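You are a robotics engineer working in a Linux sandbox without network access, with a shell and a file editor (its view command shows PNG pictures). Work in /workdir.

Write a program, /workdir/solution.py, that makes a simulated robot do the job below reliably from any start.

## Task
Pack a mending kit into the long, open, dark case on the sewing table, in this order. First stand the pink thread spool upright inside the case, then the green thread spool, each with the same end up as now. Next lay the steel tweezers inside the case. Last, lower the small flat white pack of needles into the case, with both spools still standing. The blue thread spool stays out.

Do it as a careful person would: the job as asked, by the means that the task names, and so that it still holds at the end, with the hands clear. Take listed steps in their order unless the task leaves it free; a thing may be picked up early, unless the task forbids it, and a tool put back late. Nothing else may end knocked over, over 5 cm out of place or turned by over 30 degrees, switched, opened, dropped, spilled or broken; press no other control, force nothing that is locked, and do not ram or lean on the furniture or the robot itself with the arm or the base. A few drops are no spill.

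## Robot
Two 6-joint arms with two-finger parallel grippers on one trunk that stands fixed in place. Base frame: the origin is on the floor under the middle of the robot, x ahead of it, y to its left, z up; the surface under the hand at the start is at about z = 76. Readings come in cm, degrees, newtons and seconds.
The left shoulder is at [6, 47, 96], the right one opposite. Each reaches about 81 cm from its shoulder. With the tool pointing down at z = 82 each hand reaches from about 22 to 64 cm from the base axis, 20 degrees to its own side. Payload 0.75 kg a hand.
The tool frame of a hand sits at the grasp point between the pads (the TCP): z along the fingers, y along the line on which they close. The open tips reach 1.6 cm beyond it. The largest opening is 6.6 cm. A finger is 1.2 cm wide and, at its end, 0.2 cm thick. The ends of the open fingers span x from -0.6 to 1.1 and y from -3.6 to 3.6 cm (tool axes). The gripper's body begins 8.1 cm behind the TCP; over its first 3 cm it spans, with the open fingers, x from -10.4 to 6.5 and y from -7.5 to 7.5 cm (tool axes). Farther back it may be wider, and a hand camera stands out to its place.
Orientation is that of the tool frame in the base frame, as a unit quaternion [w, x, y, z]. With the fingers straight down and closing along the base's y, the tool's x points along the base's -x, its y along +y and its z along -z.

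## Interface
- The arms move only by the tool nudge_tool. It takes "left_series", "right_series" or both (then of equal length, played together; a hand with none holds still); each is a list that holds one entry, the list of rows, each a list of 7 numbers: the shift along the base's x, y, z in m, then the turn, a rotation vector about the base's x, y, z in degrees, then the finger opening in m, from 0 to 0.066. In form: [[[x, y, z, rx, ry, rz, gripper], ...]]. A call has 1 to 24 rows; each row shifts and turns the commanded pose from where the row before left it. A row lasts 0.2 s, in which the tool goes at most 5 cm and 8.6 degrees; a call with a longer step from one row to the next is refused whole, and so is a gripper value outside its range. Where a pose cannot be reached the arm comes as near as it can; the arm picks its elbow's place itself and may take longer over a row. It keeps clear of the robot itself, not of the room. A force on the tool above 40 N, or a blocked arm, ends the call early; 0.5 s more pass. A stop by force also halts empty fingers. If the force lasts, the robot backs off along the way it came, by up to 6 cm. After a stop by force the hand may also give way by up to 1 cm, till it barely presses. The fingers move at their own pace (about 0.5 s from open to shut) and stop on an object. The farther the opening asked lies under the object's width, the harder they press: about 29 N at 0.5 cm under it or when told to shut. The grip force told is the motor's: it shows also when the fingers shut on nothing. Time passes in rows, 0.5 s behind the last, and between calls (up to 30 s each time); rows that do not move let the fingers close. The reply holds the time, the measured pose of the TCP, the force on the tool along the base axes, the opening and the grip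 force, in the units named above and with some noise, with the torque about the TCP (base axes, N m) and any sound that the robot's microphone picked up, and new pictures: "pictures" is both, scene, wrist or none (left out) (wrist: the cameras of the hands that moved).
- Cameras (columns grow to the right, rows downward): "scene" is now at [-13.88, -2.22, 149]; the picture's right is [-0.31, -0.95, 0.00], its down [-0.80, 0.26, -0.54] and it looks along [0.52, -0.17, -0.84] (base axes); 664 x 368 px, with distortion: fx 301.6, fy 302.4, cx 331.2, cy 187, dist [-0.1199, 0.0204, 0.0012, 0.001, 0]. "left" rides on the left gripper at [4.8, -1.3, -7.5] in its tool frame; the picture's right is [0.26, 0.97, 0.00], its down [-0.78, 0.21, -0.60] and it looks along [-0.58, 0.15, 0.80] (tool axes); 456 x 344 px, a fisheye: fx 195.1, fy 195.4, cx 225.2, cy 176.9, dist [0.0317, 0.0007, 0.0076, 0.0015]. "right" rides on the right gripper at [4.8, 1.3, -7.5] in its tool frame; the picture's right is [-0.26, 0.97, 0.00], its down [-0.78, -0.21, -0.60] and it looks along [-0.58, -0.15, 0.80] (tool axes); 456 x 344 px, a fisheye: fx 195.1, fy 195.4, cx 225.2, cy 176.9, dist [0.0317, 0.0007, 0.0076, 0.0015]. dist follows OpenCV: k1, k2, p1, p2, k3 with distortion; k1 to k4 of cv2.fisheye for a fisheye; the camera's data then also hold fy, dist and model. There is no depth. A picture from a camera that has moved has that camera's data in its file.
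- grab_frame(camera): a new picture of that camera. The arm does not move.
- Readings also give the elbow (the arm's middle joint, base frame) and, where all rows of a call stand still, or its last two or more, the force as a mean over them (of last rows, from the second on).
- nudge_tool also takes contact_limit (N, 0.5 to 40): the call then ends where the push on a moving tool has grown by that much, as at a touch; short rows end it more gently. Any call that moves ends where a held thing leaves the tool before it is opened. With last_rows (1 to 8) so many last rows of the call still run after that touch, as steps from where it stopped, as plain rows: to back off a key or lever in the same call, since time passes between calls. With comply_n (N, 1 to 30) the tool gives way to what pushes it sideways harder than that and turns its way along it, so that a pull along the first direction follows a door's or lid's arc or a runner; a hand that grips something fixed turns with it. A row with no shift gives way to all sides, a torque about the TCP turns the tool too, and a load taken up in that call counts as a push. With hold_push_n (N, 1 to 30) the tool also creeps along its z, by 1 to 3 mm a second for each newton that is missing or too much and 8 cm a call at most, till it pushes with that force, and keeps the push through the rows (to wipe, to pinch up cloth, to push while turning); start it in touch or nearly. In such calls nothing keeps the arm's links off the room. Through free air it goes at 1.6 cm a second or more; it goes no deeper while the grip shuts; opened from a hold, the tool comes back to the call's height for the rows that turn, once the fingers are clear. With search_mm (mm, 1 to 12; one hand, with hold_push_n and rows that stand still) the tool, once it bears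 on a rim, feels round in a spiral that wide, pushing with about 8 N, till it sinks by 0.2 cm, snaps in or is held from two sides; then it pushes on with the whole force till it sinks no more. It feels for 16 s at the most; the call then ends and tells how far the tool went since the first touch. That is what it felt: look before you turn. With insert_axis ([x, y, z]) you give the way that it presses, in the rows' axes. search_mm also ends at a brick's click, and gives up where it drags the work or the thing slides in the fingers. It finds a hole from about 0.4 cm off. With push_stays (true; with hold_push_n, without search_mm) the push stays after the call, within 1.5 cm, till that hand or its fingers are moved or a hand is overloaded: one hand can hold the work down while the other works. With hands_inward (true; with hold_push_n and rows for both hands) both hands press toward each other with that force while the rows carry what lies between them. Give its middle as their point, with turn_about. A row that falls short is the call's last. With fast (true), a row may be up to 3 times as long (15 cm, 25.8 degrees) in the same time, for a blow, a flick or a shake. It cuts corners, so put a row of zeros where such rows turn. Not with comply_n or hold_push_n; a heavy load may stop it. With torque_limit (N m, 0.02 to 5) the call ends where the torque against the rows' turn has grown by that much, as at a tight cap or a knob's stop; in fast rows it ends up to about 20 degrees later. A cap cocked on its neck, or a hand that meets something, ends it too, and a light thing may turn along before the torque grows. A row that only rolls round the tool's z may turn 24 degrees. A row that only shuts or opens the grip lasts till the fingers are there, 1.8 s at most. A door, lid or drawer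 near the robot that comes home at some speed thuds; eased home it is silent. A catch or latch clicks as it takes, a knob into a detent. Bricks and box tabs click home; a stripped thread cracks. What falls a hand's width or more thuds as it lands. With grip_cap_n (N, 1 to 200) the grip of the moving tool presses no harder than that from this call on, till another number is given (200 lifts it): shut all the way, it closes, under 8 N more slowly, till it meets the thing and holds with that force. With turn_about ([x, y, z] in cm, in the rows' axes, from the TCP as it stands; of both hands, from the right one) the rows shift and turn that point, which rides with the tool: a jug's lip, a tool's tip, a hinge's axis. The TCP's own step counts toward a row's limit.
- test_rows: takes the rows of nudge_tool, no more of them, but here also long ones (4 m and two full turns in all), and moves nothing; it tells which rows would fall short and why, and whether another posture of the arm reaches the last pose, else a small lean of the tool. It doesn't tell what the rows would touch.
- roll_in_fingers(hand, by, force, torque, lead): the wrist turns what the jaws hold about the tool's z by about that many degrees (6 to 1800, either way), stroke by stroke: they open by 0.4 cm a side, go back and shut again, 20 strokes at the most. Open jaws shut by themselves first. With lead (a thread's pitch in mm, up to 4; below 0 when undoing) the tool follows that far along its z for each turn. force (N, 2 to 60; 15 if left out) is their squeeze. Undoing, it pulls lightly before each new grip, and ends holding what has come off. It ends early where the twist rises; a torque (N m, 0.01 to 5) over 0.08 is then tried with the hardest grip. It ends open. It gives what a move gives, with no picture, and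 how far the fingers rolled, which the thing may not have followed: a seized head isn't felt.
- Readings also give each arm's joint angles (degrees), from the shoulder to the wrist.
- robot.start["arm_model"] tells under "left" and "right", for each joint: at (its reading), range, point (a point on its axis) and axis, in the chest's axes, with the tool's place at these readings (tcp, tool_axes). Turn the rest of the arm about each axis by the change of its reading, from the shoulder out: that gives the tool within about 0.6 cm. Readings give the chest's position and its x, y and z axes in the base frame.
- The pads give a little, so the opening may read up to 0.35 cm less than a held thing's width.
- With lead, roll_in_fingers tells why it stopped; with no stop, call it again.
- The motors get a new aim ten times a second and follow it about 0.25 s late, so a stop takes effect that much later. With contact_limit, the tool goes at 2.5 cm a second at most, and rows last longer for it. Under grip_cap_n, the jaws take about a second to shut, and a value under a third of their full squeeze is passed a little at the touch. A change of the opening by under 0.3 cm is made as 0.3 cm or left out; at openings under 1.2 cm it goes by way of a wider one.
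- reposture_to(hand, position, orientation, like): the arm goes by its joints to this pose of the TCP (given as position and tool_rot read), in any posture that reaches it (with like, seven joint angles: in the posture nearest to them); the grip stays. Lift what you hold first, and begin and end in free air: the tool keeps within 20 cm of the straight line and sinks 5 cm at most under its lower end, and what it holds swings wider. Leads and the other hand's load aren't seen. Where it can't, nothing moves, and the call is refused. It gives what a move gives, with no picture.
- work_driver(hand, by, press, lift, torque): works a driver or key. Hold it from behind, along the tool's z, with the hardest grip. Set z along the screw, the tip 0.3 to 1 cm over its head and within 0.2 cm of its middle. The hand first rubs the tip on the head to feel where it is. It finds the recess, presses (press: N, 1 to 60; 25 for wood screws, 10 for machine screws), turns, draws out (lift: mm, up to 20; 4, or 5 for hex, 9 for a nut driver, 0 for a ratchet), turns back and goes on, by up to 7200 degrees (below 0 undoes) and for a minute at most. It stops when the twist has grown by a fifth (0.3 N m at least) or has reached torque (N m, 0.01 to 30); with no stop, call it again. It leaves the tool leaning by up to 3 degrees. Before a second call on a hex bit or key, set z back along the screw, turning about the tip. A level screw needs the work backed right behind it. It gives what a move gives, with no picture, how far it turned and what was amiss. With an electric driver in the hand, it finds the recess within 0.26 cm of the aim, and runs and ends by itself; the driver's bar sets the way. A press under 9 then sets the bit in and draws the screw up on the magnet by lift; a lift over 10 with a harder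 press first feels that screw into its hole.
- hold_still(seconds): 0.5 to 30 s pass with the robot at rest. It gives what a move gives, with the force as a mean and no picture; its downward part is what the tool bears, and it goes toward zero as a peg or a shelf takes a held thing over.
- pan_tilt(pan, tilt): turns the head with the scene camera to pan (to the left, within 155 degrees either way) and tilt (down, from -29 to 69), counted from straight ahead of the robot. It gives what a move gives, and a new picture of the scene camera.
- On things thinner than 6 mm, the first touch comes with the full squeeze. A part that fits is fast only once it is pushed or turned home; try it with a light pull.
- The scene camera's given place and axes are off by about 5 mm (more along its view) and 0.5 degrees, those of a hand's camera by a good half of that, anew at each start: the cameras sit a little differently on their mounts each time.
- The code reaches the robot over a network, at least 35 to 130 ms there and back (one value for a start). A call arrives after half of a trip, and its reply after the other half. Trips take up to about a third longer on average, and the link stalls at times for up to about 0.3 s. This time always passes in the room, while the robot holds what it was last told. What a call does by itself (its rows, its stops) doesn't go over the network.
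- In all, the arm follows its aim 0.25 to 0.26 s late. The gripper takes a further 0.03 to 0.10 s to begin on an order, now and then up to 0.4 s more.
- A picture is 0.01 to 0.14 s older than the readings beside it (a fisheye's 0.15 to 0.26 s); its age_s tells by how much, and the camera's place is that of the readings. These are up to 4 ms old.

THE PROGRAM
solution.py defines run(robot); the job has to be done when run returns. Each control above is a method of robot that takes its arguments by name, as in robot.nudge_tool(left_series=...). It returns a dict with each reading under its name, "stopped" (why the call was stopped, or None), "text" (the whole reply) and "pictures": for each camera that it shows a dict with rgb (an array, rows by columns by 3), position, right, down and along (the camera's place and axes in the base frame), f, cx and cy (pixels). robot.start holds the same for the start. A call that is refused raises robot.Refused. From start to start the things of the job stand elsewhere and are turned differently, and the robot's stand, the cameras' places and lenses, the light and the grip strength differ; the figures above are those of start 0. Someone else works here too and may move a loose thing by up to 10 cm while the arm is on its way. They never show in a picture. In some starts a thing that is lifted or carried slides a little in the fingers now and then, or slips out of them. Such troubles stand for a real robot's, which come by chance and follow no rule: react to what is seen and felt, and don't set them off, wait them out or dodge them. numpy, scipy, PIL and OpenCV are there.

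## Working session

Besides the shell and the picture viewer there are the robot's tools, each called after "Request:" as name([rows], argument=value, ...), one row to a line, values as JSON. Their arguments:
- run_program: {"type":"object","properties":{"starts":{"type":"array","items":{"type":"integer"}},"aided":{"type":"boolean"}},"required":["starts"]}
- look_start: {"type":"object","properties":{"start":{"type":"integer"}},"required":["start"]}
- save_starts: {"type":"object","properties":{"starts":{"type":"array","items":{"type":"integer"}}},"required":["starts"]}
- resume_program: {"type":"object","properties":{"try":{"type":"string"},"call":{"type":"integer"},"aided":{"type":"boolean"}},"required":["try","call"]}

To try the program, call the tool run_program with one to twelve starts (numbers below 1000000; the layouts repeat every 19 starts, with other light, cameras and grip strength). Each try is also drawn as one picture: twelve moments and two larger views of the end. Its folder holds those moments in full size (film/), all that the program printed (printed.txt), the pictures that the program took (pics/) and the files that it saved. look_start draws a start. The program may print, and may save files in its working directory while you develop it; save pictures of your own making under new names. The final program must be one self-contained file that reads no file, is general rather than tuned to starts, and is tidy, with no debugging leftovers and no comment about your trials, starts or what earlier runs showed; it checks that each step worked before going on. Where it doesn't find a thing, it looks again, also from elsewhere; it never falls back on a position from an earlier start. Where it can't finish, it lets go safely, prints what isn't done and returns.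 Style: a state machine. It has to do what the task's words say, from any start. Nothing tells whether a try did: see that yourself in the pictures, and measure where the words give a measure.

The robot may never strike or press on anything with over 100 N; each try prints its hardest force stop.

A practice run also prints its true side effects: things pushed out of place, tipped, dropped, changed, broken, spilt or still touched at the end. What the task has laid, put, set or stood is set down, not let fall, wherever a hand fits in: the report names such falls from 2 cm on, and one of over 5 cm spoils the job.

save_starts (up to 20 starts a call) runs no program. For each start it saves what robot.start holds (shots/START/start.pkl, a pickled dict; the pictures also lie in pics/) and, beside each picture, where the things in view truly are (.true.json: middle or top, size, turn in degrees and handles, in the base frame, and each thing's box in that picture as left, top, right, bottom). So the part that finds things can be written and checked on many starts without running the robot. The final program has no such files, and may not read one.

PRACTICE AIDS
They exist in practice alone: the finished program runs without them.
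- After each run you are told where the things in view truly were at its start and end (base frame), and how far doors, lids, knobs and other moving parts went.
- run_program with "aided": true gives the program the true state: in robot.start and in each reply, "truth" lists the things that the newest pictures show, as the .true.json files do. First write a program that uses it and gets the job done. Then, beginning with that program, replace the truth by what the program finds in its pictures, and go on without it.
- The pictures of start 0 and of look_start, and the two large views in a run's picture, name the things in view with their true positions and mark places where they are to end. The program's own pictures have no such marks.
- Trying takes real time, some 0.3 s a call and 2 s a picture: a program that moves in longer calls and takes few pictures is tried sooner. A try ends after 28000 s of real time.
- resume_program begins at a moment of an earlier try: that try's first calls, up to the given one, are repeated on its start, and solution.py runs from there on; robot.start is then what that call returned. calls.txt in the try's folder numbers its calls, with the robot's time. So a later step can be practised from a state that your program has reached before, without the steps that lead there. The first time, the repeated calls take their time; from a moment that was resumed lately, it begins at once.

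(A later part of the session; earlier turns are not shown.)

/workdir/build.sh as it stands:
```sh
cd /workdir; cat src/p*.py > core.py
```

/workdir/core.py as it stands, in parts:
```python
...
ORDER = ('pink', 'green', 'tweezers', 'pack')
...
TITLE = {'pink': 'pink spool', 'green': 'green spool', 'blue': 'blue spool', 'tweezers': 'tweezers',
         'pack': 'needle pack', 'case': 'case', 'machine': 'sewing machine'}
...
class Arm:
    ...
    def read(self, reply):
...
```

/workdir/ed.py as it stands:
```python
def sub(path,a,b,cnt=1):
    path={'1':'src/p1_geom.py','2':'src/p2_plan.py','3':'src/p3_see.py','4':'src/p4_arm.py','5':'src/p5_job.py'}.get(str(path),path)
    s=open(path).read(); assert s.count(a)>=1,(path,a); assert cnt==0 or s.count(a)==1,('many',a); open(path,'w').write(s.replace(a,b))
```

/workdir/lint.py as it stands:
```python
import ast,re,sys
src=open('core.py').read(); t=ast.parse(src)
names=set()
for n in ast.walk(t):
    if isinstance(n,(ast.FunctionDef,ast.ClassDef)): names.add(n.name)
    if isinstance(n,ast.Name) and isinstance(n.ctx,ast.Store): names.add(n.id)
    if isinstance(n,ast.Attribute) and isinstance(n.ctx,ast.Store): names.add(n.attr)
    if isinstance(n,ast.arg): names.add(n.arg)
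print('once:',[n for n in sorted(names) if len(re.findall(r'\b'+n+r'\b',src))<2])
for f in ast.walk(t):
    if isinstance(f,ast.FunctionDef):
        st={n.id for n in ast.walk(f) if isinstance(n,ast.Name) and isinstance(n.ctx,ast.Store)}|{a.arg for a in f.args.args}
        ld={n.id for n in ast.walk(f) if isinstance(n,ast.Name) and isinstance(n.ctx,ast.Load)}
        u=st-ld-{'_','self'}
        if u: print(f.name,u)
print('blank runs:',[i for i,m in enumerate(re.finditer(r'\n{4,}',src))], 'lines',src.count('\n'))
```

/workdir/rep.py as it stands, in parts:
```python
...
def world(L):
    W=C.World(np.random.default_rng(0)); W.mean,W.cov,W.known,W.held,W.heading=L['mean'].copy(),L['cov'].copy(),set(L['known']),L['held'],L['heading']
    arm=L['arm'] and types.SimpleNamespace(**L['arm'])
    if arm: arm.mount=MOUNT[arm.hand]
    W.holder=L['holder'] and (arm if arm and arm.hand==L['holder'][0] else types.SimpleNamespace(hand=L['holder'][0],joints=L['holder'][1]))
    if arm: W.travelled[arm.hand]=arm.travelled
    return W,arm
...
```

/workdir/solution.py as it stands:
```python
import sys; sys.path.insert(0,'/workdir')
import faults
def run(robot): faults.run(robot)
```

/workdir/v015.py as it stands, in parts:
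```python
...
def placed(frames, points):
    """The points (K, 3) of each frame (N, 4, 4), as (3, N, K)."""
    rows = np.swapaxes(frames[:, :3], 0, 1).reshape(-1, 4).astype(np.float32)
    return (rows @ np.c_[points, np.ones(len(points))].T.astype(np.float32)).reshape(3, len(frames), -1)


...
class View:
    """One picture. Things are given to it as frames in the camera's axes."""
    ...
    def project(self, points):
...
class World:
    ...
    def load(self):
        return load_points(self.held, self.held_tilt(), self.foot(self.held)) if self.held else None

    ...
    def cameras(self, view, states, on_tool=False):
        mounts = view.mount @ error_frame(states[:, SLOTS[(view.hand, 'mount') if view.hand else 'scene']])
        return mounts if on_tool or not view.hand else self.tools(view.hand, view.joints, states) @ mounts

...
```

```bash
cd /workdir && cp v015.py solution.py && python - <<'EOF'
import pickle,numpy as np,cv2,core as C,rep
log,notes,looks=rep.load('018_start76')
tiles=[]
for j,L in enumerate(looks):
    if not L['hand'] or L['i']<55: continue
    W,arm=rep.world(L); r=log[L['i']][2]; pic=r['pictures'][L['hand']]
    t=[t for t in r.get('truth',[]) if t['name']=='thread spool' and abs(t['centre'][2]-77.4)<.2]
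    if not t: continue
    v=C.View(pic,arm); cam=W.cameras(v,W.mean[None]); c=np.array(t[0]['centre'])
    p=v.project(C.placed(np.linalg.inv(cam),c[None]))[0,0]; d=np.linalg.norm(cam[0,:3,3]-c); h=int(195*3.5/d)+4
    im=cv2.getRectSubPix(pic['rgb'],(2*h,2*h),tuple(map(float,p))); im=cv2.resize(im,(200,200),interpolation=cv2.INTER_CUBIC)
    e=cam[0,:3,3]-c
    cv2.putText(im,f"{j} az{np.degrees(np.arctan2(e[1],e[0])):.0f} {L['sc'].get('green','')}",(2,12),0,.42,(255,255,0)); tiles.append(im)
print(len(tiles),t)
tiles=tiles[:24]; tiles+=[tiles[0]*0]*(-len(tiles)%6)
cv2.imwrite('v/a.png',np.vstack([np.hstack(tiles[k:k+6]) for k in range(0,len(tiles),6)])[...,::-1])
EOF
```

```text
103 [{'name': 'thread spool', 'centre': [38.1, -20.4, 77.4], 'size': [2.8, 2.8, 4.3], 'yaw': 22.0, 'tilt': 90, 'foot_top_z': [75.6, 79.3]}]
```

View /workdir/v/a.png

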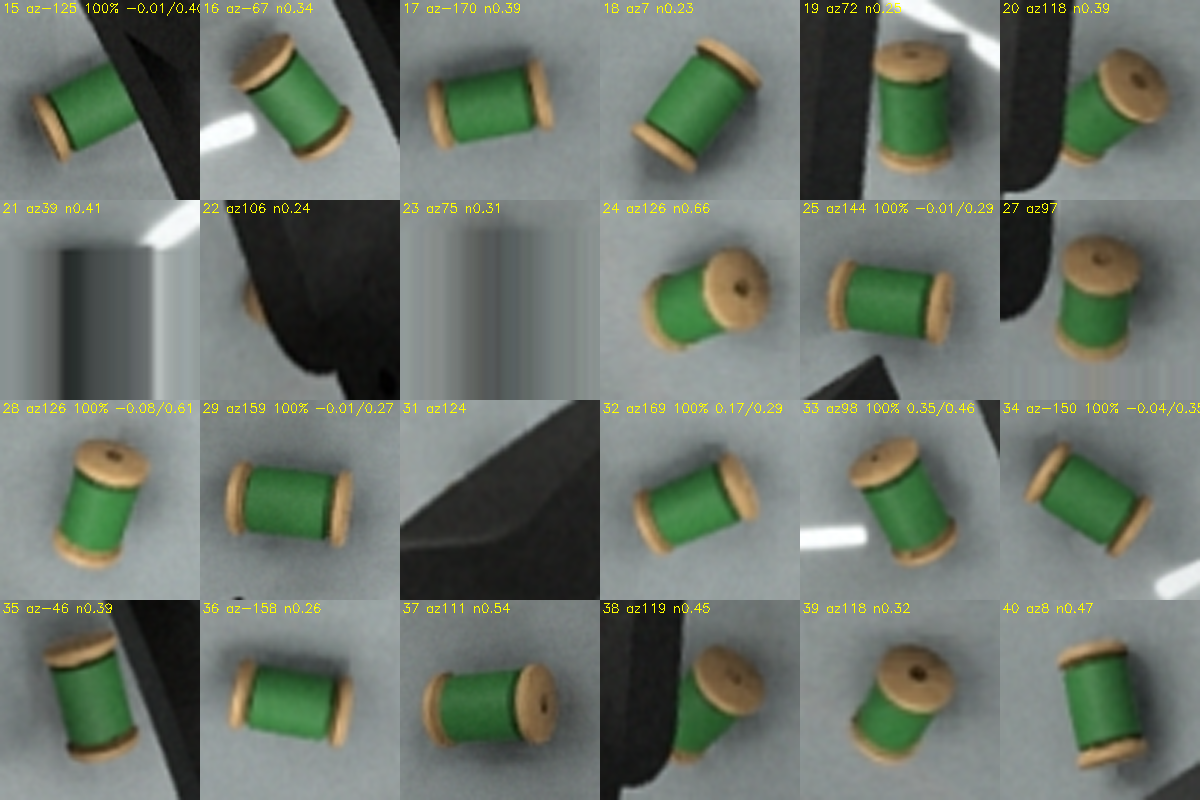

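```bash
cd /workdir && cat > /tmp/e.py <<'EOF'
from ed import sub
sub(5, '''        """Put down what is in the hand, get clear, and tell what is not done."""
''', '''        """Tell what is not done, put down what is in the hand, and get clear."""
        undone = [TITLE[name] for name in ORDER if name not in self.packed or name in self.doubted]
        print('Not packed, or not seen to be: ' + (', '.join(undone) or 'nothing'))
''')
sub(5, """            print(f'Could not get clear: {trouble}')
        undone = [TITLE[name] for name in ORDER if name not in self.packed or name in self.doubted]
        print('Not packed, or not seen to be: ' + (', '.join(undone) or 'nothing'))
""", """            print(f'Could not get clear: {trouble}')
""")
EOF
python /tmp/e.py; sh build.sh; python lint.py; awk 'length>120 {print FILENAME": "FNR": "$0}' core.py; sed -n 1,215p src/p5_job.py
```

```text
once: []
blank runs: [] lines 1803


# ------------------------------------------------------------------------------------------ the job

MAX_GRASPS = 30
MAX_SETBACKS = 8        # with nothing packed in between
SQUEEZE = 22            # newtons
# Where the head looks for the machine, as (pan, tilt).
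GLANCES = ((0, 50), (35, 42), (-35, 42), (0, 35), (70, 42), (-70, 42))
# The middle of the free part of the table, and points that together cover the table, in the machine's frame.
WORK_AREA = np.array([-6., -20, TABLE])
LOOKOUTS = np.vstack([grid((-14, 0, 13), (-9, -27, -45), [TABLE + 1]), grid([-14], (10, 28, 45), [TABLE + 1])])


class Job:
    """The state machine. Each state does one step, checks it, and returns the next state."""

    def __init__(self, robot):
        self.robot = robot
        self.rng = np.random.default_rng(0)
        self.world = World(self.rng)
        self.arms = {hand: Arm(robot, hand) for hand in HANDS}
        self.rest = {hand: self.rest_posture(arm) for hand, arm in self.arms.items()}
        self.first_views = [(robot.start['pictures'][hand], Arm(robot, hand)) for hand in HANDS]
        self.grasps = self.setbacks = 0
        self.packed = []
        self.doubted = set()            # things that have to be seen before the work goes on
        self.eyes = []                  # where the hand cameras have looked from
        self.arm = self.name = None     # the arm at work, and the thing it works on
        self.pick = self.place = None   # the planned holds
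        self.places = {}                # the hands and holds planned for all that is still to be packed
        self.case_then = None           # where the case stood when the place was planned
        self.way = None                 # the hold on whose way out the tool is

    def run(self):
        state = self.survey
        while state:
            try:
                state = state()
            except (Setback, self.robot.Refused) as trouble:
                print(f'Setback: {trouble}')
                self.setbacks += 1
                state = self.recover if self.setbacks <= MAX_SETBACKS else self.give_up

    # States

    def survey(self):
        """Look over the table from the head, with the arms out of the way."""
        for arm in self.arms.values():
            self.park(arm)
        for pan, tilt in GLANCES:
            if 'machine' not in self.world.known:
                self.glance(pan, tilt, ['machine'])
        if 'machine' not in self.world.known:
            raise Setback('cannot find the sewing table')
        x, y, z = from_frame(self.world.pose('machine'), WORK_AREA) - self.robot.start['pictures']['scene']['position']
        self.glance(*np.degrees([np.arctan2(y, x), np.arctan2(-z, np.hypot(x, y))]), SIZE)
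        while self.first_views:
            self.world.look(*self.first_views.pop(), set(SIZE) - self.world.known)
        self.doubted |= {'case', *ORDER} - self.world.known
        if self.world.glimpse is not None:
            self.doubted.add('tweezers')
        return self.calibrate

    def calibrate(self):
        """Let each hand's camera see known things, till it is clear how its tool truly stands."""
        for name in ('case', *ORDER):
            for arm in self.arms.values():
                if name in self.world.known and not self.world.held and self.world.unsure(arm):
                    self.look_at(self.world.spot(name)[:3] + UP, [arm.hand])
        return self.search

    def search(self):
        """Look for what is in doubt with the hand cameras: where it should be, then all over the table."""
        for name in ('case', *ORDER):
            last = self.world.pose(name)
            if self.find(name):
                continue
            if name in SPOOLS or name not in self.packed:
                raise Setback(f'cannot find the {TITLE[name]}')
            # A flat thing that was let go in the case, and is nowhere else, lies hidden there.
            self.world.reset(name, last, (0.5, 0.5, 5))
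            self.doubted.remove(name)
        return self.replan if self.world.held else self.plan

    def plan(self):
        """Choose the hand, the grip and the place for the next thing."""
        self.packed = [name for name in self.packed if self.world.in_case(name)]
        names = [name for name in ORDER if name not in self.packed]
        if not names:
            return self.finish
        self.name, self.grasps = names[0], self.grasps + 1
        if self.grasps > MAX_GRASPS:
            return self.give_up
        grips = {}
        for k, name in enumerate(names):
            solids = self.world.solids(names[:k + 1], self.world.in_case(name))
            grips[name] = {(hand, tilt): entry for hand in HANDS for tilt, entry in
                           table_holds(name, hand, self.world.spot(name), solids, self.rng).items()}
        own = grips[self.name]
        if not own and self.world.in_case(self.name):
            self.packed.append(self.name)
            return self.plan
        if not own:
            raise Setback(f'no way to grip the {TITLE[self.name]}')
        costs = {name: self.grip_costs(found) for name, found in grips.items()}
        hand, self.place = self.choose(costs)
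        grip = hand, self.place[TILT]
        if costs[self.name][grip] >= REGRASP_COST:
            grip, self.place = self.stopover({key: entry[0] for key, entry in own.items()}, grip)
        self.use(grip[0])
        self.pick = own[grip][1]
        return self.approach

    def approach(self):
        """Hover over the thing and look at it again."""
        self.arm.set_grip(pick_opening(self.name))
        self.hover(self.pick)
        self.aim_at_thing(3)
        return self.descend

    def descend(self):
        """Come close to the thing and look once more."""
        self.move_along(self.pick, first_leg(self.name) + 1.5)
        self.aim_at_thing(1.2)
        return self.grasp

    def grasp(self):
        """Take the thing and lift it."""
        self.move_along(self.pick, first_leg(self.name), tolerance=0.2)
        self.touch_down(self.pick, 0)
        self.arm.set_grip(0, grip_cap_n=SQUEEZE)
        self.check_grip()
        self.world.take(self.name, self.arm)
        self.withdraw()
        self.check_grip()
        return self.carry

    def carry(self):
        """Hover over the place, and look at it and at the thing in the fingers."""
        self.hover(self.place)
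        self.aim_at_place()
        return self.lower

    def replan(self):
        """Choose another place for the thing in the hand: in the case, or else on the table."""
        costs = {name: self.grip_costs({}) for name in ORDER if name not in self.packed}
        costs[self.name] = {(self.arm.hand, self.world.held_tilt()): 0.}
        try:
            self.place = self.choose(costs)[1]
        except Setback:
            self.place = self.table_place()
        return self.carry

    def lower(self):
        """Bring the thing close to its support and look once more."""
        self.move_along(self.place, HOVER - 1, tolerance=0.2)
        self.move_along(self.place, 4., tolerance=0.25)
        self.aim_at_place()
        return self.set_down

    def set_down(self):
        """Let the thing touch, open the fingers and draw them out."""
        self.move_along(self.place, 1., tolerance=0.2)
        self.touch_down(self.place, 0.1)
        self.check_grip()
        self.arm.set_grip(self.opening_at(self.place))
        self.world.release()
        if self.place[Z] > TABLE:
            self.packed.append(self.name)
            self.setbacks = 0
        self.doubted |= {self.name, *self.packed}
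        self.withdraw()
        return self.inspect

    def inspect(self):
        """See that the thing is where it was put, and that all that was packed before is still in place."""
        if not self.world.held:
            self.arm.set_grip(FULL_OPEN)
        self.look()
        return self.search

    def finish(self):
        for arm in self.arms.values():
            self.park(arm)
        print('The kit is packed.')

    def recover(self):
        """Get the tool clear after a setback. Then look again: from here, or if that has not helped from afar."""
        if self.world.held and not self.gripping():
            self.world.release()
            self.doubted |= set(self.packed)
        if self.name:
            self.doubted |= {'case', self.name} - {self.world.held}
            if not self.world.held and self.way is not None:
                self.arm.set_grip(self.opening_at(self.way))
            self.withdraw()
        return self.inspect if self.setbacks == 1 and self.arm and self.world.known >= self.doubted else self.survey

    def give_up(self):
        """Tell what is not done, put down what is in the hand, and get clear."""
        undone = [TITLE[name] for name in ORDER if name not in self.packed or name in self.doubted]
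        print('Not packed, or not seen to be: ' + (', '.join(undone) or 'nothing'))
        try:
            self.withdraw()
            if self.world.held and self.gripping():
                self.place = self.table_place()
                self.hover(self.place)
                self.set_down()
            for arm in self.arms.values():
                arm.set_grip(FULL_OPEN)
                self.park(arm)
        except (Setback, self.robot.Refused) as trouble:
            print(f'Could not get clear: {trouble}')
```

```bash
cd /workdir && sh build.sh && cp core.py solution.py && wc -l solution.py && python -c "import ast;ast.parse(open('solution.py').read())" && python lint.py; grep -n "open(\|pickle\|truth\|imwrite\|\.save" solution.py | head
```

```text
1803 solution.py
once: []
blank runs: [] lines 1803
```

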